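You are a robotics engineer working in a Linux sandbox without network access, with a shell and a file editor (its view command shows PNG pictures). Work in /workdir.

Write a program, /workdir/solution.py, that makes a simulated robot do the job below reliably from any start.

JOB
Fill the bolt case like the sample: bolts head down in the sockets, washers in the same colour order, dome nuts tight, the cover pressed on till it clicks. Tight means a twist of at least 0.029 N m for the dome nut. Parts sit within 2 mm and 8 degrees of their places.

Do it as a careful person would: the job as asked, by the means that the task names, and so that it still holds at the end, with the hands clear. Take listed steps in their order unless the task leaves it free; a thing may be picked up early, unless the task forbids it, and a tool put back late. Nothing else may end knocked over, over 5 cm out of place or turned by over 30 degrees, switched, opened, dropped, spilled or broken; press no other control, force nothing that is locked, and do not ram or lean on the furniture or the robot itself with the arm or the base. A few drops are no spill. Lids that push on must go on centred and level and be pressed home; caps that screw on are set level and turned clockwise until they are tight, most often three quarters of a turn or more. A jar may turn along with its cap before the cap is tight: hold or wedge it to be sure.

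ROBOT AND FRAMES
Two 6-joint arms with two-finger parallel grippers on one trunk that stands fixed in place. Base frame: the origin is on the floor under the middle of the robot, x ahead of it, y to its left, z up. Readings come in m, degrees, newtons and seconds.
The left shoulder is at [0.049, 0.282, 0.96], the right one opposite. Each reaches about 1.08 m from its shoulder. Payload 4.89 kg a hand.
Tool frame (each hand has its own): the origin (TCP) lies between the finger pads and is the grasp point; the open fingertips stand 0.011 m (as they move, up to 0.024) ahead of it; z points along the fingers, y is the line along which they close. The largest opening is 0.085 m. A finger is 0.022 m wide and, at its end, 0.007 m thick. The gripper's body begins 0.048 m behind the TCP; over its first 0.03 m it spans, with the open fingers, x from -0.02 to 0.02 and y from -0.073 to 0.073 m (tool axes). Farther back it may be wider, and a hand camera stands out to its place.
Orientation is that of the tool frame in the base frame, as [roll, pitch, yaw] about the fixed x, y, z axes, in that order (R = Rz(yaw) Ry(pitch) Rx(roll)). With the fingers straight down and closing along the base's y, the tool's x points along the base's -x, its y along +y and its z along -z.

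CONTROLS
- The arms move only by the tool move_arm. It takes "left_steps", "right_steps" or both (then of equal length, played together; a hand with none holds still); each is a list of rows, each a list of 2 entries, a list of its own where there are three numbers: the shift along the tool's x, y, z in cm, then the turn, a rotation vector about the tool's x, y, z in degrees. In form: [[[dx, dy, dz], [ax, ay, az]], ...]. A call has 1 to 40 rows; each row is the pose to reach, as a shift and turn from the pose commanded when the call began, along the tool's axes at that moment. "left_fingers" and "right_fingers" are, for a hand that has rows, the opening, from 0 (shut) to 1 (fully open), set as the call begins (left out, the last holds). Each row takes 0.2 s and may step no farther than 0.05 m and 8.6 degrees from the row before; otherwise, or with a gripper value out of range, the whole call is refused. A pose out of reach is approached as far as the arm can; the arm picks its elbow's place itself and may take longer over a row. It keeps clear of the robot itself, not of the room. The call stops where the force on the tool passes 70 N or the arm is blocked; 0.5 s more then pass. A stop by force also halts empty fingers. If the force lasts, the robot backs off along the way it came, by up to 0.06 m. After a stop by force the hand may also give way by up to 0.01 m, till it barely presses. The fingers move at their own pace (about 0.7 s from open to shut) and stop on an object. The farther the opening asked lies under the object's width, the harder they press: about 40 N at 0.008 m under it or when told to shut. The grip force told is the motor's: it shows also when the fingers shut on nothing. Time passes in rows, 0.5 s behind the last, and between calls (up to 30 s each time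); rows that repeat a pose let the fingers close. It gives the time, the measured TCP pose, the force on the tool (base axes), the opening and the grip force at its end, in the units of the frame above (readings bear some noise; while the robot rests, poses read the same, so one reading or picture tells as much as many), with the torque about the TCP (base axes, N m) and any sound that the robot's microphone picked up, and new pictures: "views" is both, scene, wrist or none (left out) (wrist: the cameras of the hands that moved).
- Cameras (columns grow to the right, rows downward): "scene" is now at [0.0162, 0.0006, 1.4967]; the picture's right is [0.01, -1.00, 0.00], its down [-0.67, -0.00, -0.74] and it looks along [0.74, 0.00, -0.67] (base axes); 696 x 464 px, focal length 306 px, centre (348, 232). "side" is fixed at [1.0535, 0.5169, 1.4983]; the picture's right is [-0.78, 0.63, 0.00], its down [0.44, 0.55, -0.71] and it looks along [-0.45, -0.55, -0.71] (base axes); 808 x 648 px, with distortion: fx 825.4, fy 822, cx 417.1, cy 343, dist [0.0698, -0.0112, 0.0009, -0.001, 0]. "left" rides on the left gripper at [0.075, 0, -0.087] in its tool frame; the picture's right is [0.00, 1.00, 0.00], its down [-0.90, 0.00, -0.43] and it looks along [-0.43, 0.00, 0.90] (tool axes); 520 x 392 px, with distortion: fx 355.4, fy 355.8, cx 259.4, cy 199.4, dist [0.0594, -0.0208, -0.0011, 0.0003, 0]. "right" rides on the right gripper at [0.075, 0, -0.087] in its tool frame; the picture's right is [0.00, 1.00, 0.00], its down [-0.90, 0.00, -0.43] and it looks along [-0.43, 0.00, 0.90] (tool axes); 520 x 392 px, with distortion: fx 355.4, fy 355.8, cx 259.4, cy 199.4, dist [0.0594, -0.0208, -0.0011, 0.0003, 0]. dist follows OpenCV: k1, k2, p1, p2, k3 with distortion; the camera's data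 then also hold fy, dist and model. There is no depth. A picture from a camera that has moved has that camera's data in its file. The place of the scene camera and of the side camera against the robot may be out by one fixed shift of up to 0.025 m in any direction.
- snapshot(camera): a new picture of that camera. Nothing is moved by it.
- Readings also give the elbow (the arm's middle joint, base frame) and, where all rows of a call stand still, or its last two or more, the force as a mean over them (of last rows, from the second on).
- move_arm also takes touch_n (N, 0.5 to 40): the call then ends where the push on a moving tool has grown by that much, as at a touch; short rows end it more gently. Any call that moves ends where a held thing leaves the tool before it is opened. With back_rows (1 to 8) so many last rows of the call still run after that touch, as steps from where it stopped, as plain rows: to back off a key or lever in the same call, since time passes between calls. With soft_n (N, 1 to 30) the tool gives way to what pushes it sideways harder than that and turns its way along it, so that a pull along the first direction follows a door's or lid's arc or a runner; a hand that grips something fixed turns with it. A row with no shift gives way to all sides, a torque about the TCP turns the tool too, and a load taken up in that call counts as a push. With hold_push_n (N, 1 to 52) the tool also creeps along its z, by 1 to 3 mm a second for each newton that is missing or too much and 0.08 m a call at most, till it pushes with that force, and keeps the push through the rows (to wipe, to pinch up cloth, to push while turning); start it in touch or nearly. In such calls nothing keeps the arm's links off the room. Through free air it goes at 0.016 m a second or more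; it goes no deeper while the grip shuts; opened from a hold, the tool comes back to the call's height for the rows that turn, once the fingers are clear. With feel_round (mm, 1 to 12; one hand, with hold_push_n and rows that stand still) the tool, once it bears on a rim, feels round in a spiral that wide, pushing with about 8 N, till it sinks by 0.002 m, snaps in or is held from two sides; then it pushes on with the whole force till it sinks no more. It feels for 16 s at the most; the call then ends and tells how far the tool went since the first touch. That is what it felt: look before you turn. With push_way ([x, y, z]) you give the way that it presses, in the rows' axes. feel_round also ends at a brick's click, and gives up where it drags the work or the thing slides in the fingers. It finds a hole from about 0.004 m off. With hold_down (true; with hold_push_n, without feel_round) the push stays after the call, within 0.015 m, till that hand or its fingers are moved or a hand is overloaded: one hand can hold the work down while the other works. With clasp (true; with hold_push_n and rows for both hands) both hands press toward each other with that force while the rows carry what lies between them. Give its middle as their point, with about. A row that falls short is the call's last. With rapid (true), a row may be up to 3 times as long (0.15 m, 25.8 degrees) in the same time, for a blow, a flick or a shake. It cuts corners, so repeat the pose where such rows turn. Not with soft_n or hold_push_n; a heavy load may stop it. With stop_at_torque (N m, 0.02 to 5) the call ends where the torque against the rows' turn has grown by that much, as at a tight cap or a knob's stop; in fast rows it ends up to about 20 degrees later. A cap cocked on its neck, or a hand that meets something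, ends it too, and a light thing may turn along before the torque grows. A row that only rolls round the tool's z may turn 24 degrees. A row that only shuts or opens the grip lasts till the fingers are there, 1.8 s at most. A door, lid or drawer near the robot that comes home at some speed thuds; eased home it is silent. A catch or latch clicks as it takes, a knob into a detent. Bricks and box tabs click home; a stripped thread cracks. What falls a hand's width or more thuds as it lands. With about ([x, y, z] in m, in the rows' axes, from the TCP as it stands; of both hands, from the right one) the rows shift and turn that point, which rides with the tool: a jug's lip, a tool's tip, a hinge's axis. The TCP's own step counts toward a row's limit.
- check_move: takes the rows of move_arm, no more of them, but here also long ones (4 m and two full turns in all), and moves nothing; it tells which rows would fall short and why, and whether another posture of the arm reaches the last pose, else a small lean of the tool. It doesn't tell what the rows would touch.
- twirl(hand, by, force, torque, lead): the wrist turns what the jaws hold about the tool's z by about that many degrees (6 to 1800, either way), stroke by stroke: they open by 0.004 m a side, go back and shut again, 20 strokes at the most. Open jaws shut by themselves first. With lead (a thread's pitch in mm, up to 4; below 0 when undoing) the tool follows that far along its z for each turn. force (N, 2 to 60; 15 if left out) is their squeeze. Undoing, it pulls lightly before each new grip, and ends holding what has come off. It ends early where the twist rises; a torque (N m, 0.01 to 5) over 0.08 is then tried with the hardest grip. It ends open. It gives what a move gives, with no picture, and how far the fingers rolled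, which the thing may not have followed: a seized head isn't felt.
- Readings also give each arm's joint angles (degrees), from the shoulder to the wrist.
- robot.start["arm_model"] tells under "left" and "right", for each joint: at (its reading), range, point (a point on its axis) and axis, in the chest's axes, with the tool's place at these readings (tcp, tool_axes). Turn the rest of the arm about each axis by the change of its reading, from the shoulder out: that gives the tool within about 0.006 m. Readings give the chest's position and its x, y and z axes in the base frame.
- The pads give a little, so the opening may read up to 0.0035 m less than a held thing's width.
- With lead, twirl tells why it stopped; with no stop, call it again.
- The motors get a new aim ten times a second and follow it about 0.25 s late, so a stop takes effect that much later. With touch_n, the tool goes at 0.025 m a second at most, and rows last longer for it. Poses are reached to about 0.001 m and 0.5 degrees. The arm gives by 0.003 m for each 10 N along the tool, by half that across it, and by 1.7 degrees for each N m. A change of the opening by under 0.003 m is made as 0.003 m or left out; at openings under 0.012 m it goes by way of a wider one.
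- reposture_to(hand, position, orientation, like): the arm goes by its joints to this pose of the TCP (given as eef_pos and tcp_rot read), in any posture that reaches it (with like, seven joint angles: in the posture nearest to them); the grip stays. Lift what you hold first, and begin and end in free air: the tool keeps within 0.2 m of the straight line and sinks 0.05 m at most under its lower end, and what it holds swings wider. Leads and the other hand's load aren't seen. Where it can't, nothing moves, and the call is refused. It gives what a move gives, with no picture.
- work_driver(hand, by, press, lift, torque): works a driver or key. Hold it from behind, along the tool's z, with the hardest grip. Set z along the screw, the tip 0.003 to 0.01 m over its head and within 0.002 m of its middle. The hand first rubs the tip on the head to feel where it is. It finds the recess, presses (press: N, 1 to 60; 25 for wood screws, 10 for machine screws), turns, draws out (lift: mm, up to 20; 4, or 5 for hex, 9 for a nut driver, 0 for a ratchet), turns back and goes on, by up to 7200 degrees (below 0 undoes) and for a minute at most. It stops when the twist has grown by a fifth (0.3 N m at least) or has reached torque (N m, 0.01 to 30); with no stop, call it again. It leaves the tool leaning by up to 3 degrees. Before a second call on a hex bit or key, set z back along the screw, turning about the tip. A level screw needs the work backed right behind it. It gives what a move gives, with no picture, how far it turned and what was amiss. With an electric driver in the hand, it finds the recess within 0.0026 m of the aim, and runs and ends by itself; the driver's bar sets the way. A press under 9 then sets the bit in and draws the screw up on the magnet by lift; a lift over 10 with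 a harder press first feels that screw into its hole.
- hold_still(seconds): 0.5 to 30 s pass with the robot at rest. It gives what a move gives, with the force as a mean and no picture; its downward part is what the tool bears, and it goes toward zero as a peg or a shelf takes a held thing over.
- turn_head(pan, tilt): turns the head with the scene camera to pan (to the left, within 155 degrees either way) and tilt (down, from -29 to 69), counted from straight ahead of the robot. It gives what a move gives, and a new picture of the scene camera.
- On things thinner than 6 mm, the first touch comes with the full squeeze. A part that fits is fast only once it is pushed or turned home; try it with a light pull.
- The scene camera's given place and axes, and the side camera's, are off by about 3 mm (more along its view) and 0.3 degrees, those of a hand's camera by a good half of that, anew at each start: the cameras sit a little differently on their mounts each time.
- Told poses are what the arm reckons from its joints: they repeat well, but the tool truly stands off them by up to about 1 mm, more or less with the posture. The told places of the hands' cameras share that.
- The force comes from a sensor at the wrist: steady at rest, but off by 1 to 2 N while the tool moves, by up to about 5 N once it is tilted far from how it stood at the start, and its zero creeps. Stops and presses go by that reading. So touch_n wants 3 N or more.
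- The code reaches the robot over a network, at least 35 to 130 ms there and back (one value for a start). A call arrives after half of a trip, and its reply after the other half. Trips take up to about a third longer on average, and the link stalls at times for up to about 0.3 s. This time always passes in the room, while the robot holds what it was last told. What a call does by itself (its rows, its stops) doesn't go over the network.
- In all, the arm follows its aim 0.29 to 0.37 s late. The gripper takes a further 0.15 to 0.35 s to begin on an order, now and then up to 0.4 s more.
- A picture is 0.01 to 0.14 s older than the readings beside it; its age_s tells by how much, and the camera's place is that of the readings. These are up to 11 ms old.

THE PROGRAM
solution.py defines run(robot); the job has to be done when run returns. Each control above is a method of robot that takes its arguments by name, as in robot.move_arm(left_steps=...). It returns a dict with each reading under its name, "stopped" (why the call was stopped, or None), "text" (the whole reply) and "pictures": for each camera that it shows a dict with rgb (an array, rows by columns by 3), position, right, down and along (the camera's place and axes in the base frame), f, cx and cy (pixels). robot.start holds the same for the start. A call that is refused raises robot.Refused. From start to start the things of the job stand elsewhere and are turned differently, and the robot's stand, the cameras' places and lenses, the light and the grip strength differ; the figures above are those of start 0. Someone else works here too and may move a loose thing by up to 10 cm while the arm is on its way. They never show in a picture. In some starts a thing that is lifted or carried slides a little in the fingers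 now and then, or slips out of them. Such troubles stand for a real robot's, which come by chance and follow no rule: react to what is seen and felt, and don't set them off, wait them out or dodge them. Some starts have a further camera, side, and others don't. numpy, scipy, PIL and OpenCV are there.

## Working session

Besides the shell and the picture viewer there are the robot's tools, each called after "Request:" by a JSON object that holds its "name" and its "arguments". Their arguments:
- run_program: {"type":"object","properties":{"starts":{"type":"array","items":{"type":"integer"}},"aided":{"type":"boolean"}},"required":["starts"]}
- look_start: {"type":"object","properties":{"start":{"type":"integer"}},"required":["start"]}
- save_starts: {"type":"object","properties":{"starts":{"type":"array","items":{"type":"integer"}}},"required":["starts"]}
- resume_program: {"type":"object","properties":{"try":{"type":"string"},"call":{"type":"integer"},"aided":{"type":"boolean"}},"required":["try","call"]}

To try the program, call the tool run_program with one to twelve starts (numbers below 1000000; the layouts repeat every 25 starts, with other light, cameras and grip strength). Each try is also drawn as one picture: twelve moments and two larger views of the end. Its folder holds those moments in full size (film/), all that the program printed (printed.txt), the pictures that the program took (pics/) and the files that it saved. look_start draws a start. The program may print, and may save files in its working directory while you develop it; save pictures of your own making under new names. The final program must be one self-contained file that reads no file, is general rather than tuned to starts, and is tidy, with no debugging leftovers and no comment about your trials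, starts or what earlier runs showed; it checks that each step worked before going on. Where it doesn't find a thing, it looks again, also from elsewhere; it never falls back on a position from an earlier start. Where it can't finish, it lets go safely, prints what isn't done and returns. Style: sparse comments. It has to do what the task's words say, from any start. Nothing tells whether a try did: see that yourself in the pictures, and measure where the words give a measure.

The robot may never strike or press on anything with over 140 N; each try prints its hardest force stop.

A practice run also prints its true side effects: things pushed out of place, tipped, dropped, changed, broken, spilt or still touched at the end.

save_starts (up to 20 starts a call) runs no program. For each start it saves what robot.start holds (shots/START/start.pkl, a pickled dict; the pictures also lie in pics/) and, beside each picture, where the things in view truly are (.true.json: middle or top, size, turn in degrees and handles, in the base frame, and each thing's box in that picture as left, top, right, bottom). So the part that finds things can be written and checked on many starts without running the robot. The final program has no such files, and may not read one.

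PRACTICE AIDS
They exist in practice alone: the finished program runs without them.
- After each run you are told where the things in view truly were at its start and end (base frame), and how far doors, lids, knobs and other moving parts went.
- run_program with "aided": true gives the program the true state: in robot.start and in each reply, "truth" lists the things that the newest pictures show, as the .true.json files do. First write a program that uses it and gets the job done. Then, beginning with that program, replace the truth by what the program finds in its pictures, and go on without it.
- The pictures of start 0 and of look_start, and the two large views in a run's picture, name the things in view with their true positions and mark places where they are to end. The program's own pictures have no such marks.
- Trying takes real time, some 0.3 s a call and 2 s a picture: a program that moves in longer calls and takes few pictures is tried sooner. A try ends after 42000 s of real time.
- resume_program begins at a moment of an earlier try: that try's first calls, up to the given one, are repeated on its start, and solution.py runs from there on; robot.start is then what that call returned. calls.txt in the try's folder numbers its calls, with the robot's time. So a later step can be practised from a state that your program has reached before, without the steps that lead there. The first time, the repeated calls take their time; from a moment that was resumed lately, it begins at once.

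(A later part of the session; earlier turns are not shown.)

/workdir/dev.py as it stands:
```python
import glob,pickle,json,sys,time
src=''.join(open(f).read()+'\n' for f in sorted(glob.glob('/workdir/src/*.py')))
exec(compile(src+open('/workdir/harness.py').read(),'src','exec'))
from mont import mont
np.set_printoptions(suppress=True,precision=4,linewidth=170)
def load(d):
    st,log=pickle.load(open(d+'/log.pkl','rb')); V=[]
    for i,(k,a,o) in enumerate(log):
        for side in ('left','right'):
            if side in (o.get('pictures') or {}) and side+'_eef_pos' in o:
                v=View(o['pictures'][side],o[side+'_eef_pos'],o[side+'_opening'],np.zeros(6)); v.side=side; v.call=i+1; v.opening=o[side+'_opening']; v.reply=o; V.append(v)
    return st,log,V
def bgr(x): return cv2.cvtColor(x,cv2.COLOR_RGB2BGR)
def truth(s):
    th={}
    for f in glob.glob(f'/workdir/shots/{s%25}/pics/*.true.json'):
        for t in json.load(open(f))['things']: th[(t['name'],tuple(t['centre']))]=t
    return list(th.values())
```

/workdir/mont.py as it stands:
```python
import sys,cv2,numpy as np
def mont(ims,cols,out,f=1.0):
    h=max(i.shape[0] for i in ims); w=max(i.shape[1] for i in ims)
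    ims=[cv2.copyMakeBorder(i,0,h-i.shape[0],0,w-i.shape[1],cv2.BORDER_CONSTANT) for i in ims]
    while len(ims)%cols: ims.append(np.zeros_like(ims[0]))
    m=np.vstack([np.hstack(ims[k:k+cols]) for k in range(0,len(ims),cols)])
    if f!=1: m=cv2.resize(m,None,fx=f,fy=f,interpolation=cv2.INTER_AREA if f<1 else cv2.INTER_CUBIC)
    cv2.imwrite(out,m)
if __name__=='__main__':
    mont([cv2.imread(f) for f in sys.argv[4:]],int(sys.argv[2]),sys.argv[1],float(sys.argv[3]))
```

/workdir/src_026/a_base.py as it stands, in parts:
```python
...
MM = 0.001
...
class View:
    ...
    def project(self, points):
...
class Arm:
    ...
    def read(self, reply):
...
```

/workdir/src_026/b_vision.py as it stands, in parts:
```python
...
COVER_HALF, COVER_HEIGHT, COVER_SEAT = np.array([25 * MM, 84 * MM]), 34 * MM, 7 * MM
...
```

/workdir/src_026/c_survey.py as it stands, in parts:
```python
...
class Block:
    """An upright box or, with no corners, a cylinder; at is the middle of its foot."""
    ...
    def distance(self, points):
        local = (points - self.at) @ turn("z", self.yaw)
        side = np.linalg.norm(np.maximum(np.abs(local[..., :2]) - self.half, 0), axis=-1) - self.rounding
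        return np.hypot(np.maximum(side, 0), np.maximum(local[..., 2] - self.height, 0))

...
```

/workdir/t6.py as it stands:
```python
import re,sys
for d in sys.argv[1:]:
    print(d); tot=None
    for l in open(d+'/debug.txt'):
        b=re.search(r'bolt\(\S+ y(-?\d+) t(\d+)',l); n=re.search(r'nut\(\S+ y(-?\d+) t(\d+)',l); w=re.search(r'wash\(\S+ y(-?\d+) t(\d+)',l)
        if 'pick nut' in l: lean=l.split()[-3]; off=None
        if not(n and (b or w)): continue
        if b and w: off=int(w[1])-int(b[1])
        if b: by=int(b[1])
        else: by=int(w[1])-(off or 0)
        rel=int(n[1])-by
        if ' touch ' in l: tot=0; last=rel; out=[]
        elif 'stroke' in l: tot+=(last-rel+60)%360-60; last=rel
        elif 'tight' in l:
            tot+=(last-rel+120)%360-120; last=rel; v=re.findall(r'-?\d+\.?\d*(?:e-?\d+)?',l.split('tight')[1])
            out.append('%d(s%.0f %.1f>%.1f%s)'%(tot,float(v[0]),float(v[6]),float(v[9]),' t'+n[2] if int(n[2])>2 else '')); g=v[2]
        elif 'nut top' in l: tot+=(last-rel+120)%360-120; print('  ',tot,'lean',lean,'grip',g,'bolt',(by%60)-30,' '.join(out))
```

View /workdir/v/a.png

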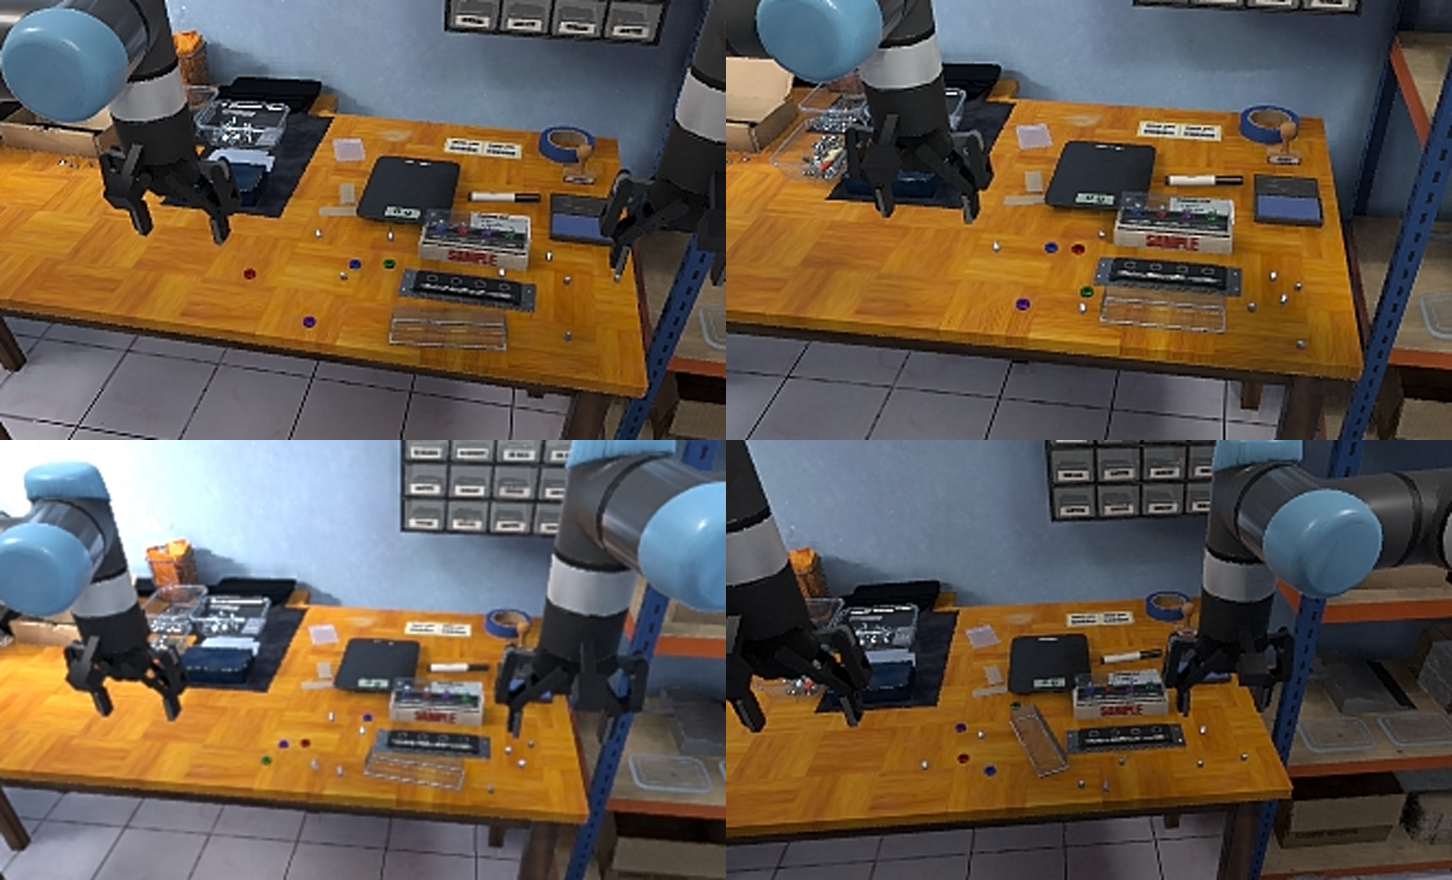

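```bash
cd /workdir && python - <<'E'
from dev import *
st=pickle.load(open('shots/0/start.pkl','rb'))
print(st['arm_model']['left'])
for t in truth(0):
    if 'sample' in t['name'] or 'tray' in t['name']: print(t)
rows=[]
for s in range(25):
    T=truth(s)
    tray=[t['centre'][:2] for t in T if 'tray' in t['name']]+[np.array(t['centre'][:2])-[.095,0] for t in T if 'sample' in t['name']]
    P=np.array([t['centre'][:2] for t in T if t['name'].split()[-1] in ('bolt','nut','washer')])
    C=[t for t in T if 'cover' in t['name']]
    if not tray:
        for d in sorted(glob.glob(f'runs/02*_start{s}')):
            L=open(d+'/debug.txt').read().split('\n')
            for i,l in enumerate(L):
                if l.endswith('] tray'): tray=[np.round(np.array(L[i+1].strip('[]').split(),float)[:2],3)]
    dm=np.linalg.norm(P[:,None]-P[None],axis=-1)+np.eye(len(P)); 
    line=f'{s} tray {tray[0] if tray else None} abs x {P[:,0].min()} {P[:,0].max()} y {P[:,1].min()} {P[:,1].max()} mind {dm.min():.3f}'
    if tray:
        R=P-tray[0]; tb=Block(np.array([*tray[0],0]),0,np.array([26,85])*MM,1); sb=Block(np.array([tray[0][0]+.095,tray[0][1],0]),0,np.array([28,90])*MM,1)
        P3=np.c_[P,np.zeros(len(P))]
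        line+=f' rel x {R[:,0].min():.3f} {R[:,0].max():.3f} y {R[:,1].min():.3f} {R[:,1].max():.3f} dtray {tb.distance(P3).min():.3f} dsamp {sb.distance(P3).min():.3f}'
    if C:
        cb=Block(np.array([*C[0]['centre'][:2],0]),C[0]['yaw']+90,COVER_HALF,1); line+=f" dcov {cb.distance(np.c_[P,np.zeros(len(P))]).min():.3f} cov {np.round(np.array(C[0]['centre'][:2])-tray[0],3) if tray else ''} {C[0]['yaw']}"
    print(line)
E
grep -hE 'MISHAP|STOPPED' runs/023*/debug.txt runs/026*/debug.txt | grep -v "out of reach" | cut -c1-150
```

```text
{'at': [4.45, -5.18, 0.0, 95.48, 90.18, 90.06, 4.36], 'range': [[-170.0, 170.0], [-95.0, 112.0], [0.0, 0.0], [2.0, 164.0], [-66.0, 273.0], [-170.0, 170.0], [-175.0, 175.0]], 'point': [[0.06, 0.42, 0.0], [0.0493, 0.2824, 0.0], [0.0493, 0.2824, 0.0], [0.0212, 0.416, 0.4233], [0.412, 0.3856, 0.4212], [0.4022, 0.2589, 0.4212], [0.5016, 0.2513, 0.321]], 'axis': [[0.0, 0.0, -1.0], [0.0776, 0.997, 0.0], [0.0, 0.0, 0.0], [0.0776, 0.997, 0.0], [-0.0776, -0.997, 0.0], [0.997, -0.0776, -0.0022], [0.0021, -0.0012, 1.0]], 'slides': [False, False, False, False, False, False, False], 'tcp': [0.5013, 0.2515, 0.1789], 'tool_axes': [[-1.0, 0.0017, 0.0021], [0.0017, 1.0, 0.0012], [-0.0021, 0.0012, -1.0]]}
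{'name': 'bolt case tray', 'centre': [0.8, -0.005, 0.81], 'size': [0.17, 0.052, 0.014], 'yaw': -90.0, 'tilt': 0, 'foot_top_z': [0.803, 0.817], 'box': [25, 289, 148, 320]}
{'name': 'finished sample', 'centre': [0.895, -0.005, 0.834], 'size': [0.18, 0.056, 0.068], 'yaw': -90.0, 'tilt': 0, 'foot_top_z': [0.8, 0.868], 'box': [94, 334, 159, 397]}
0 tray [0.8, -0.005] abs x 0.705 0.912 y -0.23 0.265 mind 0.037 rel x -0.095 0.112 y -0.225 0.270 dtray 0.057 dsamp 0.083 dcov 0.042 cov [-0.084  0.056] -86.0
1 tray [0.8, -0.105] abs x 0.683 0.915 y -0.336 0.164 mind 0.043 rel x -0.117 0.115 y -0.231 0.269 dtray 0.057 dsamp 0.053 dcov 0.073 cov [-0.109 -0.023] 79.0
2 tray [0.8, -0.005] abs x 0.677 0.901 y -0.235 0.284 mind 0.045 rel x -0.123 0.101 y -0.230 0.289 dtray 0.059 dsamp 0.038 dcov 0.053 cov [-0.092 -0.024] -93.0
3 tray None abs x 0.73 0.973 y -0.13 0.39 mind 0.037 dcov 0.085 cov  -97.0
4 tray [0.85  0.045] abs x 0.728 0.927 y -0.136 0.352 mind 0.040 rel x -0.122 0.077 y -0.181 0.307 dtray 0.058 dsamp 0.056 dcov 0.046 cov [-0.095 -0.022] -100.0
5 tray None abs x 0.727 0.95 y -0.237 0.271 mind 0.038 dcov 0.035 cov  -90.0
6 tray [ 0.8   -0.055] abs x 0.665 0.922 y -0.284 0.162 mind 0.030 rel x -0.135 0.122 y -0.229 0.217 dtray 0.081 dsamp 0.046 dcov 0.042 cov [-0.097 -0.064] -96.0
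7 tray [0.8, -0.005] abs x 0.716 0.9 y -0.244 0.304 mind 0.038 rel x -0.084 0.100 y -0.239 0.309 dtray 0.058 dsamp 0.027 dcov 0.036 cov [-0.101 -0.059] -94.0
8 tray [ 0.85  -0.005] abs x 0.711 0.964 y -0.241 0.297 mind 0.054 rel x -0.139 0.114 y -0.236 0.302 dtray 0.056 dsamp 0.034 dcov 0.032 cov [-0.083  0.   ] -85.0
9 tray [0.8, 0.045] abs x 0.681 0.904 y -0.143 0.352 mind 0.034 rel x -0.119 0.104 y -0.188 0.307 dtray 0.049 dsamp 0.027 dcov 0.039 cov [-0.097  0.031] 69.0
10 tray [0.8, 0.045] abs x 0.673 0.909 y -0.143 0.307 mind 0.040 rel x -0.127 0.109 y -0.188 0.262 dtray 0.054 dsamp 0.033 dcov 0.088 cov [-0.097 -0.002] -84.0
11 tray None abs x 0.777 0.967 y -0.172 0.308 mind 0.035 dcov 0.031 cov  -90.0
12 tray [0.85, 0.045] abs x 0.731 0.951 y -0.149 0.292 mind 0.038 rel x -0.119 0.101 y -0.194 0.247 dtray 0.039 dsamp 0.030 dcov 0.050 cov [-0.045  0.275] -101.0
13 tray [0.85, -0.105] abs x 0.721 0.968 y -0.305 0.246 mind 0.041 rel x -0.129 0.118 y -0.200 0.351 dtray 0.041 dsamp 0.084 dcov 0.044 cov [-0.002  0.158] 20.0
14 tray [0.75, -0.005] abs x 0.605 0.824 y -0.236 0.282 mind 0.049 rel x -0.145 0.074 y -0.231 0.287 dtray 0.064 dsamp 0.037 dcov 0.025 cov [-0.08  -0.115] 94.0
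15 tray [0.75, -0.105] abs x 0.615 0.842 y -0.351 0.197 mind 0.041 rel x -0.135 0.092 y -0.246 0.302 dtray 0.072 dsamp 0.060 dcov 0.024 cov [-0.082  0.028] -87.0
16 tray [0.8, 0.045] abs x 0.68 0.911 y -0.19 0.398 mind 0.037 rel x -0.120 0.111 y -0.235 0.353 dtray 0.021 dsamp 0.020 dcov 0.092 cov [-0.106  0.018] -83.0
17 tray None abs x 0.776 1.003 y -0.079 0.433 mind 0.042 dcov 0.035 cov  -92.0
18 tray [ 0.9   -0.105] abs x 0.775 0.953 y -0.245 0.204 mind 0.032 rel x -0.125 0.053 y -0.140 0.309 dtray 0.038 dsamp 0.052 dcov 0.045 cov [-0.08   0.076] 87.0
19 tray [0.75, -0.055] abs x 0.609 0.838 y -0.271 0.162 mind 0.044 rel x -0.141 0.088 y -0.216 0.217 dtray 0.066 dsamp 0.050 dcov 0.032 cov [-0.084  0.   ] -91.0
20 tray [0.9   0.045] abs x 0.781 0.966 y -0.137 0.34 mind 0.041 rel x -0.119 0.066 y -0.182 0.295 dtray 0.050 dsamp 0.042 dcov 0.044 cov [-0.087  0.027] -97.0
21 tray [0.9, 0.045] abs x 0.772 0.985 y -0.142 0.313 mind 0.039 rel x -0.128 0.085 y -0.187 0.268 dtray 0.039 dsamp 0.021 dcov 0.028 cov [-0.089  0.   ] -90.0
22 tray [0.8, 0.045] abs x 0.689 0.849 y -0.164 0.336 mind 0.031 rel x -0.111 0.049 y -0.209 0.291 dtray 0.051 dsamp 0.044 dcov 0.049 cov [-0.1    0.029] -96.0
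23 tray [0.8, 0.045] abs x 0.674 0.864 y -0.161 0.36 mind 0.032 rel x -0.126 0.064 y -0.206 0.315 dtray 0.041 dsamp 0.036 dcov 0.030 cov [-0.085 -0.049] 91.0
24 tray None abs x 0.706 0.953 y -0.274 0.208 mind 0.044 dcov 0.028 cov  -83.0
[68] MISHAP the bolt was not where it had been
[466] MISHAP the cover slid in the fingers
[476] MISHAP the cover slid in the fingers
[486] MISHAP the cover slid in the fingers
[496] MISHAP the cover slid in the fingers
[506] MISHAP the cover slid in the fingers
[86] MISHAP there is no room to grip the bolt
[485] MISHAP the cover slid in the fingers
[426] MISHAP the cover slid in the fingers
[436] MISHAP the cover slid in the fingers
[446] MISHAP the cover slid in the fingers
[456] MISHAP the cover slid in the fingers
[466] MISHAP the cover slid in the fingers
[476] MISHAP the cover slid in the fingers
[486] MISHAP the cover slid in the fingers
[487] STOPPED stopped in row 17 (right hand): the held thing left the tool; the commanded pose is now the measured one
[487] MISHAP the right arm stopped in row 17 (right hand): the held thing left the tool; the commanded pose is now the measured one
[36] MISHAP the grip missed the bolt
[38] MISHAP the bolt was not where it had been
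[132] MISHAP the washer was not where it had been
[225] MISHAP the nut was not where it had been
[341] MISHAP the nut was not where it had been
[343] MISHAP the nut was not where it had been
[117] MISHAP the washer was not where it had been
[119] MISHAP the washer was not where it had been
[121] MISHAP the washer was not where it had been
[123] MISHAP the washer was not where it had been
[125] MISHAP the washer was not where it had been
[127] MISHAP the washer was not where it had been
[129] MISHAP the washer was not where it had been
[131] MISHAP the washer was not where it had been
[288] MISHAP the nut was not where it had been
[429] MISHAP the cover slid in the fingers
[439] MISHAP the cover slid in the fingers
[449] MISHAP the cover slid in the fingers
[459] MISHAP the cover slid in the fingers
[469] MISHAP the cover slid in the fingers
[479] MISHAP the cover slid in the fingers
[489] MISHAP the cover slid in the fingers
[499] MISHAP the cover slid in the fingers
[390] MISHAP there is no room to grip the nut
[392] MISHAP there is no room to grip the nut
[394] MISHAP there is no room to grip the nut
[85] MISHAP the bolt was a nut
[87] MISHAP the bolt was a nut
[89] MISHAP the bolt was a nut
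[91] MISHAP the bolt was a nut
[63] MISHAP the grip missed the bolt
[82] MISHAP the bolt was not where it had been
[435] MISHAP the cover did not go over the tray
[240] STOPPED stopped in row 9 (left hand): the held thing left the tool; the commanded pose is now the measured one
[240] MISHAP the left arm stopped in row 9 (left hand): the held thing left the tool; the commanded pose is now the measured one
[436] MISHAP the cover did not go over the tray
[482] MISHAP the cover did not go over the tray
[427] MISHAP the cover did not go over the tray
[440] MISHAP the cover did not go over the tray
[453] MISHAP the cover did not go over the tray
```

```bash
cd /workdir && python t6.py runs/026_start* | cut -c1-260
```

```text
runs/026_start10
   1834 lean 0 grip 41.7 bolt -4 1744(s15 1.8>-1.1 t9) 1811(s8 1.0>0.4) 1833(s2 1.9>1.0) 1834(s10 2.1>1.8) 1834(s21 1.9>1.4) 1834(s18 1.3>0.8)
   1834 lean 0 grip 41.9 bolt -3 1757(s2 1.7>1.0) 1820(s12 1.9>1.5) 1833(s2 1.3>0.9) 1834(s23 1.8>1.0) 1834(s19 2.3>1.3)
   1834 lean 0 grip 42 bolt 5 1753(s12 1.5>1.0) 1814(s12 2.1>1.7) 1834(s11 1.5>1.2)
   1831 lean 15 grip 41.7 bolt -4 1755(s1 1.4>0.9) 1822(s11 1.9>1.2) 1830(s12 1.2>0.3) 1831(s17 1.3>1.0)
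runs/026_start14
   1833 lean 0 grip 38 bolt -5 1756(s-10 2.1>-1.4) 1826(s22 0.2>-0.2) 1834(s12 -1.0>-1.3) 1834(s19 0.1>-1.0) 1834(s19 0.6>-1.1) 1833(s17 0.4>-0.8) 1833(s19 -0.2>-1.0) 1834(s20 1.2>-0.7) 1833(s19 1.0>-0.3)
   1835 lean 0 grip 37.7 bolt -4 1755(s2 1.4>0.5) 1820(s11 1.5>1.2) 1834(s2 1.6>0.5) 1834(s22 1.3>0.6) 1835(s19 1.5>0.5)
   1835 lean 0 grip 37.7 bolt -4 1756(s8 2.0>1.5) 1818(s13 1.8>0.8) 1833(s8 1.1>0.4) 1835(s14 2.0>1.4) 1835(s18 1.6>0.7)
   1836 lean 10 grip 38.5 bolt -3 1756(s4 1.7>0.7) 1819(s11 2.2>1.5) 1835(s5 2.4>1.6) 1835(s16 1.5>0.5) 1836(s19 1.8>1.5)
runs/026_start16
runs/026_start18
   1822 lean 0 grip 21.9 bolt -4 1755(s2 1.8>-1.0) 1815(s19 1.6>-0.5) 1821(s13 1.6>0.9) 1822(s17 1.0>0.3)
   1822 lean 0 grip 21.8 bolt -3 1752(s4 1.7>1.2) 1814(s17 1.7>1.0) 1821(s10 1.9>1.3) 1822(s19 1.3>0.0)
   1822 lean 5 grip 21.7 bolt -4 1753(s6 1.7>1.1) 1813(s18 1.3>0.6) 1821(s10 1.7>0.8) 1822(s19 1.7>0.7)
   1825 lean 10 grip 22.2 bolt -3 1757(s5 1.2>-0.1) 1815(s17 1.6>0.2) 1824(s10 1.7>0.6) 1825(s19 1.3>0.6)
runs/026_start2
   1834 lean 0 grip 42.2 bolt -3 1752(s9 1.7>-1.3 t10) 1814(s9 1.2>0.6) 1831(s4 1.7>1.1) 1832(s17 1.8>1.5) 1833(s18 2.4>1.3) 1834(s17 2.2>1.6)
   1834 lean 0 grip 41.8 bolt -3 1750(s-2 1.7>0.7) 1821(s15 1.5>0.7) 1832(s6 1.7>0.8) 1833(s19 1.7>1.2) 1834(s19 1.5>1.1)
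   1836 lean 0 grip 41.8 bolt -4 1756(s-1 1.7>1.5) 1821(s15 1.5>1.0) 1835(s7 1.6>0.8) 1835(s16 1.7>0.8) 1836(s19 1.8>1.3)
   1835 lean 0 grip 41.8 bolt -4 1759(s2 1.6>0.2) 1822(s14 2.0>1.2) 1835(s2 1.8>1.0) 1835(s24 1.9>0.8) 1835(s17 1.9>1.4)
runs/026_start20
   1830 lean 20 grip 40.6 bolt -3 1756(s8 1.6>0.5) 1816(s13 0.2>-1.0) 1823(s12 -0.3>-1.4) 1830(s12 -0.5>-1.1) 1830(s21 0.4>-0.9) 1830(s20 -0.6>-1.1) 1830(s17 -0.1>-1.1) 1830(s20 2.5>2.4) 1830(s19 2.4>2.1) 1830(s18 1.7>0.7)
   1825 lean 20 grip 40.8 bolt -4 1759(s-5 2.4>1.6) 1803(s-17 -0.3>-1.1) 1823(s1 -0.2>-1.2) 1823(s11 -0.1>-1.2) 1824(s18 1.2>0.2) 1825(s18 0.5>-0.6) 1825(s18 -0.3>-1.3) 1825(s20 0.4>-0.9) 1825(s19 0.4>0.0)
   1831 lean 5 grip 41.1 bolt -3 1758(s-3 1.7>0.9) 1822(s18 0.2>-1.1) 1831(s7 0.8>-1.2) 1832(s19 0.2>-1.1) 1831(s20 0.6>-0.8) 1831(s18 0.4>-0.8) 1831(s19 0.7>-0.5) 1832(s19 1.6>1.2) 1831(s21 1.7>1.0)
runs/026_start21
   1831 lean 20 grip 33.8 bolt -3 1756(s3 1.3>0.4) 1804(s4 -0.4>-1.0) 1816(s3 -0.6>-1.2) 1822(s-10 2.1>1.1) 1822(s11 -0.7>-1.1) 1830(s8 2.5>2.2) 1832(s21 -0.8>-1.1) 1831(s18 -0.7>-1.1) 1832(s18 1.8>1.3) 1831(s20 1.4>1.2) 1831(s20 2.0>1.3)
   1829 lean 15 grip 34 bolt -4 1755(s-2 1.0>0.3) 1818(s14 1.6>0.8) 1828(s14 1.8>1.0) 1829(s20 2.0>1.0)
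   1839 lean 5 grip 33.9 bolt -3 1756(s4 1.8>1.5) 1818(s12 1.5>-0.0) 1831(s7 1.5>0.4) 1832(s17 1.4>0.1) 1839(s11 0.6>-0.9) 1839(s18 0.1>-1.4) 1840(s22 0.4>-0.5)
runs/026_start22
   1821 lean 0 grip 19.9 bolt -4 1751(s3 1.6>-1.0) 1791(s1 1.6>-1.2 t3) 1819(s5 1.2>0.6) 1818(s-10 1.9>1.4) 1821(s9 1.7>1.0) 1821(s17 1.6>1.1) 1821(s19 1.5>0.7)
   1822 lean 0 grip 19.6 bolt -3 1758(s1 1.7>0.6) 1815(s21 1.8>0.6) 1821(s11 1.7>0.7) 1822(s19 1.6>0.6)
   1823 lean 0 grip 19.7 bolt -4 1756(s5 1.3>0.8) 1812(s18 1.2>0.1) 1822(s6 1.4>0.3) 1823(s22 1.5>0.8) 1823(s18 2.0>1.0)
   1822 lean 5 grip 19.4 bolt -2 1755(s3 1.5>0.8) 1813(s16 2.2>1.4) 1821(s12 2.7>2.0) 1822(s19 1.4>0.2)
runs/026_start6
   1829 lean 0 grip 32.7 bolt -3 1752(s3 1.7>-1.0) 1817(s13 1.5>0.5) 1828(s9 1.8>1.2) 1830(s16 1.6>1.3) 1829(s19 1.3>0.6)
   1834 lean 0 grip 32.4 bolt -4 1752(s2 2.0>1.5) 1819(s13 1.3>0.6) 1831(s5 1.7>0.5) 1835(s19 1.6>1.0) 1834(s18 1.7>1.0)
   1829 lean 0 grip 32.2 bolt -3 1752(s7 1.9>1.4) 1815(s13 -0.1>-1.0) 1826(s7 2.2>0.8) 1828(s19 1.5>1.1) 1829(s18 1.2>0.7) 1829(s19 1.3>0.8)
   1831 lean 0 grip 32.4 bolt -4 1754(s-1 1.2>0.9) 1820(s15 2.1>1.2) 1830(s9 2.0>0.8) 1831(s18 1.9>0.8) 1831(s19 1.5>0.5)
runs/026_start7
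   1824 lean 0 grip 24.7 bolt -4 1753(s2 1.8>-1.2) 1787(s-7 2.1>-1.0) 1823(s-21 1.9>0.9) 1823(s12 2.0>1.0) 1824(s20 0.7>0.2) 1824(s19 1.7>1.2)
   1825 lean 0 grip 24.5 bolt -4 1758(s-0 1.6>0.7) 1818(s22 1.8>0.3) 1825(s11 1.1>-0.5) 1825(s18 1.5>-0.1)
   1826 lean 0 grip 24.8 bolt -4 1754(s-0 1.6>0.5) 1817(s19 2.0>0.4) 1824(s11 1.6>-0.1) 1826(s17 1.7>0.0)
   1825 lean 0 grip 24.4 bolt -4 1757(s1 1.7>0.3) 1816(s19 1.9>0.3) 1823(s12 2.0>0.7) 1825(s17 1.0>0.1)
runs/026_start8
   1831 lean 0 grip 34.2 bolt -3 1756(s7 1.7>-1.3) 1818(s14 0.9>0.3) 1830(s9 2.0>0.9) 1830(s15 2.1>1.7) 1831(s18 2.0>1.5)
   1831 lean 0 grip 34.5 bolt -5 1754(s-9 1.5>0.3) 1824(s18 0.4>-0.7) 1830(s15 2.1>1.3) 1832(s18 1.5>0.6)
   1832 lean 0 grip 34.3 bolt -6 1754(s10 1.6>0.9) 1815(s13 2.2>1.3) 1831(s9 1.6>1.1) 1832(s11 2.1>1.5)
   1833 lean 0 grip 34.3 bolt -4 1759(s2 1.7>0.8) 1821(s13 1.6>0.5) 1832(s8 2.2>1.1) 1832(s20 1.5>0.9) 1833(s18 1.0>0.5)
runs/026_start9
   1830 lean 0 grip 31.6 bolt -4 1756(s5 1.3>-1.3) 1816(s12 2.1>0.7) 1825(s9 2.2>1.1) 1830(s15 1.2>0.4)
   1830 lean 0 grip 31.9 bolt -3 1756(s-2 1.6>0.8) 1821(s16 1.0>0.1) 1829(s11 1.4>0.8) 1830(s20 1.6>0.4)
   1829 lean 0 grip 31.5 bolt -3 1757(s-7 1.8>0.9) 1824(s21 1.5>0.7) 1827(s14 1.3>0.4) 1829(s18 1.4>0.4)
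   1829 lean 0 grip 31.9 bolt -3 1752(s1 1.2>-0.1) 1818(s13 1.7>0.8) 1826(s11 -0.3>-1.1) 1828(s18 1.6>1.0) 1829(s19 2.4>1.4)
```

```bash
cd /workdir && sed -n '/^\[23[0-9]\]/p;/^\[24[0-9]\]/p' runs/026_start20/debug.txt | cut -c1-170 | grep -v blob; grep -n "849\.\|848\.\|850\." runs/026_start20/debug.txt | grep nut | cut -c1-150 | head; python - <<'E'
from dev import *
st,log,V=load('runs/026_start20')
ims=[]
for v in V:
    if v.call<240: continue
    uv=v.project(np.array([.849,.03,.805]))
    if 30<uv[0]<490 and 30<uv[1]<360 and len(ims)<12:
        c=uv.astype(int); d=np.linalg.norm(v.at-[.849,.03,.805])
        if d>0.2 and len(ims)>3: continue
        im=bgr(v.rgb)[c[1]-30:c[1]+30,c[0]-30:c[0]+30]; im=cv2.resize(im,None,fx=4,fy=4,interpolation=cv2.INTER_CUBIC); cv2.putText(im,'%d %.2f'%(v.call,d),(2,14),0,.5,(0,255,255),1); ims.append(im)
mont(ims,6,'v/a.png',1)
E
```

```text
[230]    tight 18.23 3 40.6 [-0.3 -1.1  7.3] 1.659 [-0.0842 -0.3845  0.6926] bolt(900,-12,821 y147 t0) wash(900,-12,820 y107 t0) nut(900,-12,829 y149 t0)
[235]   nut top 18.46 bolt(900,-12,821 y147 t0) wash(900,-12,820 y107 t0) nut(900,-12,829 y149 t0)
[235] == nut 2 578.7
[235] pick nut [781.1 -59.7 799.4] yaw 25 sh 0.74 hue 0 b -0.29 left 32.02 15 -5.449 30
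[236]   look nut [780.8 -60.2 799.1] yaw 20 sh 0.58 hue 0 b -0.32
[239]   grip 9.9 40.8
[240] STOPPED stopped in row 9 (left hand): the held thing left the tool; the commanded pose is now the measured one
[240] MISHAP the left arm stopped in row 9 (left hand): the held thing left the tool; the commanded pose is now the measured one
[241]       cover cover [813.6  72.3 799.1] yaw -7 sh 0.62 hue 0 b 0.00
[241] pick nut [888.  -93.4 799.1] yaw 37 sh 0.78 hue 0 b -0.74 left 38.83 20 -53.28 30
[242]   look nut [888.1 -93.8 799.1] yaw 48 sh 0.64 hue 0 b -0.36
[245]   grip 9.9 40.6
[246]    match 1 0.8527
[246]   in hand 0 9.9 [900.   26.2 855.6] wash(901,27,820 y20 t0) bolt(900,26,821 y-91 t0) nut(900,27,862 y1 t1)
[246]   target [0.7388 0.8173 0.    ] 0.4271
[249]   touch True [-0.1  0.2 11.3] [-0.1  1.1  1.2] wash(901,26,820 y23 t1) bolt(901,27,821 y-90 t1) nut(901,27,834 y1 t1)
356:[453]       blob nut [850.   33.4 799.8] yaw 52 sh 0.65 hue 0 b -0.08
371:[455]       blob nut [849.7  33.3 799.8] yaw 9 sh 0.63 hue 0 b -0.06
385:[457]       blob nut [849.7  33.3 799.8] yaw 0 sh 0.63 hue 0 b -0.04
402:[459]       blob nut [849.9  33.3 799.8] yaw 10 sh 0.64 hue 0 b -0.07
418:[461]       blob nut [849.8  33.3 799.8] yaw -5 sh 0.63 hue 0 b -0.07
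435:[463]       blob nut [849.5  33.4 799.8] yaw 1 sh 0.66 hue 0 b -0.10
452:[465]       blob nut [849.9  33.4 799.8] yaw 60 sh 0.64 hue 0 b -0.07
```

View /workdir/v/a.png

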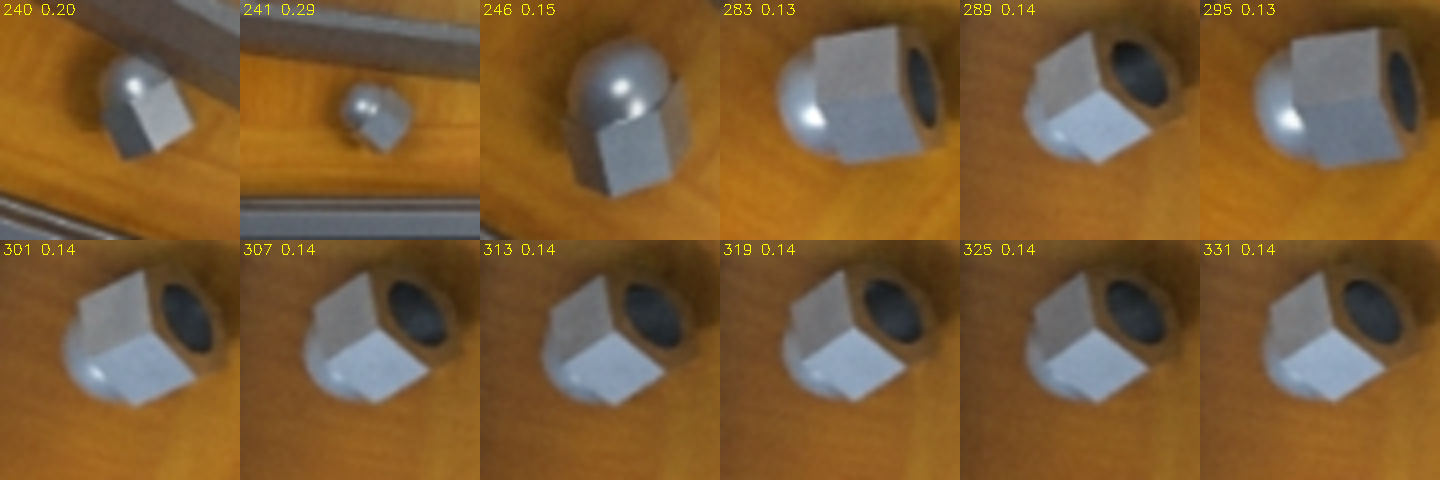

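```bash
cd /workdir && for s in 10 14; do grep -E 'press|tight|stroke 13' runs/026_start$s/debug.txt | head -16 | cut -c1-130; done; cat t7.py; grep -E 'press|tight' runs/026_start21/debug.txt | head -24 | cut -c1-130
```

```text
[203]    stroke 13 9.9 [-0.7  3.1  0.9] [-0.164   0.2401  0.2384] bolt(800,-13,821 y28 t4) wash(800,-13,821 y-29 t3) nut(800,-13,8
[207]    press 15 [800.5 -13.8 847.6] [ 0.2  1.  12.7] None
[209]    press 2 [799.6 -13.6 847.9] [1.4 0.4 3.1] None
[210]    tight 14.98 0 41.5 [ 0.1  1.1 12.9] 1.839 [ 0.3675 -0.4188 -1.0613] bolt(801,-13,822 y30 t9) wash(801,-13,821 y-39 t9) nu
[213]    press 14.89 [800.7 -13.3 849.4] [-2.5  0.8 16.4] None
[215]    press 2 [799.4 -13.6 849.4] [1.2 0.2 2.9] None
[216]    tight 7.748 0 42 [-1.2  1.2 14.5] 1.039 [0.5969 0.0376 0.4392] bolt(800,-13,821 y25 t2) wash(800,-13,820 y-43 t2) nut(800
[219]    press 14.71 [800.4 -13.2 850.1] [-3.4  1.5 15.9] None
[221]    press 2 [800.2 -13.6 850.1] [0.6 0.4 3.7] None
[222]    tight 1.657 0 42.2 [-0.9  1.4 15.8] 1.939 [ 0.8899 -0.0576  1.0385] bolt(800,-13,821 y-28 t0) wash(800,-13,820 y-95 t0) n
[225]    press 14.85 [799.9 -13.1 850.7] [-3.2  1.6 16.2] None
[227]    press 2 [799.9 -13.  850.9] [1.1 0.7 2.7] None
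[228]    tight 10.46 1 41.4 [-1.2  2.1 15.9] 2.139 [0.6039 0.3724 1.8384] bolt(800,-13,821 y-95 t0) wash(799,-13,820 y-162 t0) nut
[231]    press 15 [799.8 -13.4 850.4] [-3.1  1.8 15.8] None
[233]    press 2 [799.8 -13.3 850.4] [-0.6  0.5  3. ] None
[234]    tight 20.87 2 42 [-2.4  2.  15.9] 1.938 [-0.035   0.0405  1.4389] bolt(800,-13,821 y-152 t0) wash(800,-12,820 y140 t0) nu
[180]    stroke 13 9.9 [ 0.5  0.5 -0.3] [ 0.1795  0.2364 -0.3803] bolt(749,-63,821 y-157 t0) wash(750,-63,820 y160 t0) nut(749,-63
[184]    press 15 [749.9 -62.8 847.3] [-1.2  0.4 12.3] None
[186]    press 2 [749.4 -62.6 847.5] [1.2 2.  2.9] None
[187]    tight -10.08 0 37.7 [ 0.   1.4 10.3] 2.12 [ 0.3693  0.4335 -1.3799] bolt(750,-63,821 y-154 t0) wash(750,-63,820 y162 t0) 
[190]    press 13.39 [748.9 -62.8 848.7] [-2.7  0.9 14.5] None
[192]    press 2 [750.  -61.8 848.7] [1.4 4.8 2.3] None
[193]    tight 21.6 1 38.2 [-0.3  2.3 13.6] 0.2198 [ 0.7144  1.3906 -0.1802] bolt(750,-63,821 y-153 t0) wash(750,-63,820 y162 t0) 
[196]    press 13.6 [748.6 -63.4 847.4] [-2.8  2.9 15.8] None
[198]    press 2 [749.6 -61.7 847.5] [1.3 5.7 2.9] None
[199]    tight 11.76 1 37.7 [ 0.1  6.1 15.3] -0.9802 [ 0.5437  1.3481 -1.28  ] bolt(750,-63,821 y146 t0) wash(750,-63,820 y100 t0)
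[202]    press 11.5 [749.1 -63.3 847.9] [-2.2  3.6 13.1] None
[204]    press 2 [749.9 -62.4 848. ] [2.5 5.6 1. ] None
[205]    tight 18.94 1 37.1 [ 0.2  5.  12.4] 0.1204 [ 0.7953  0.6682 -0.9792] bolt(750,-63,821 y87 t0) wash(750,-63,820 y42 t0) nu
[208]    press 9.827 [748.7 -63.3 848. ] [-2.4  4.  12.7] None
[210]    press 2 [749.5 -61.8 847.8] [2.6 8.  2.3] None
[211]    tight 19.38 1 37.7 [ 0.5  6.2 12. ] 0.6208 [ 0.5478  1.2511 -1.0795] bolt(750,-63,821 y27 t0) wash(750,-62,820 y-18 t0) n
from dev import *
st,log=pickle.load(open(sys.argv[1]+'/log.pkl','rb'))
a,b=int(sys.argv[2]),int(sys.argv[3]); name=sys.argv[4]
for i in range(a-1,min(b,len(log))):
    k,args,o=log[i]
    s='left' if 'left_steps' in args else 'right'
    print(i+1,k,len(args.get(s+'_steps',[])),s,'t%.1f'%o['clock'],o[s+'_eef_pos'],o[s+'_tcp_rot'],o[s+'_opening'],o[s+'_finger_force'],o[s+'_wrist_force'],(o.get('stopped') or '')[:60],o.get('heard') or '',[(t['centre'],t['yaw'],t['tilt']) for t in o.get('truth') or [] if name in t['name']])
[205]    press 14.24 [899.1 -14.3 852.4] [-2.2 -0.7 12.7] None
[207]    press 2 [896.7 -10.9 852.2] [ 2.6 -2.4  2.9] None
[208]    tight 3.392 0 33.5 [ 1.4 -4.1 12.6] 1.347 [ 0.9726 -0.7315  0.3878] bolt(900,-12,821 y86 t0) wash(900,-12,820 y-26 t0) nu
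[211]    press 14.15 [897.7 -14.  850.8] [ 1.3 -2.7 13.9] None
[213]    press 2 [896.9  -9.6 850.7] [ 2.9 -3.5  1.9] None
[214]    tight 3.645 0 34.1 [ 1.1 -5.9 12.4] -0.4395 [ 0.5928 -0.3579 -1.0386] bolt(900,-12,821 y60 t1) wash(900,-12,820 y-53 t1) 
[217]    press 12.17 [896.1 -14.2 850.8] [-0.3 -5.4 12.3] None
[219]    press 2 [895.8  -8.  850.5] [-0.1 -3.7  1.9] None
[220]    tight 3.201 0 33.8 [-2.2 -5.3 13.1] -0.5591 [-0.9748  0.4858 -1.2396] bolt(900,-12,821 y-5 t0) wash(900,-12,820 y-118 t0)
[223]    press 10.23 [896.4 -12.9 853.5] [-2.4 -1.4  9.9] None
[225]    press 2 [897.5  -8.  853. ] [1.4 0.1 3.3] None
[226]    tight -9.925 0 33.9 [ 0.8 -0.3  9.8] 2.06 [0.3053 0.026  1.1474] bolt(900,-12,821 y-86 t0) wash(900,-12,820 y161 t0) nut(
[229]    press 10.29 [897.6 -14.1 850.6] [-1.2 -2.5 11.1] None
[231]    press 2 [896.2  -9.6 850.6] [ 0.  -2.7  1.7] None
[232]    tight 11.14 0 34.3 [-1.7 -5.1  9.3] -0.6527 [-0.0795 -0.1783 -1.1393] bolt(900,-12,821 y-155 t0) wash(899,-12,820 y92 t0)
[235]    press 8.795 [897.1 -13.3 853.9] [-2.6 -1.1  8.4] None
[237]    press 2 [896.7  -9.1 854. ] [-0.5 -1.2  3.1] None
[238]    tight 8.059 0 34.4 [-0.7 -1.7  7.6] 2.454 [ 0.  -0.2  2.2] bolt(900,-12,821 y144 t0) wash(900,-12,820 y32 t0) nut(900,-12
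[241]    press 8.692 [897.  -14.1 850.8] [-2.4 -1.6  9.5] None
[243]    press 2 [896.7  -7.9 850.6] [ 0.  -1.8  3. ] None
[244]    tight 21.2 0 33.6 [ 0.8 -3.   9.3] -0.7718 [-0.0517  0.4392 -1.1255] bolt(900,-12,821 y87 t0) wash(900,-11,820 y-26 t0) n
[247]    press 7.301 [897.  -13.5 850.8] [-2.1 -1.6  8. ] None
[249]    press 2 [896.2  -8.5 850.6] [ 0.3 -1.8  2.4] None
[250]    tight 18.29 0 33.8 [ 0.6 -1.9  7.8] -0.6655 [-0.3807 -0.109  -1.1329] bolt(900,-12,821 y27 t0) wash(900,-12,820 y-86 t0) 
```

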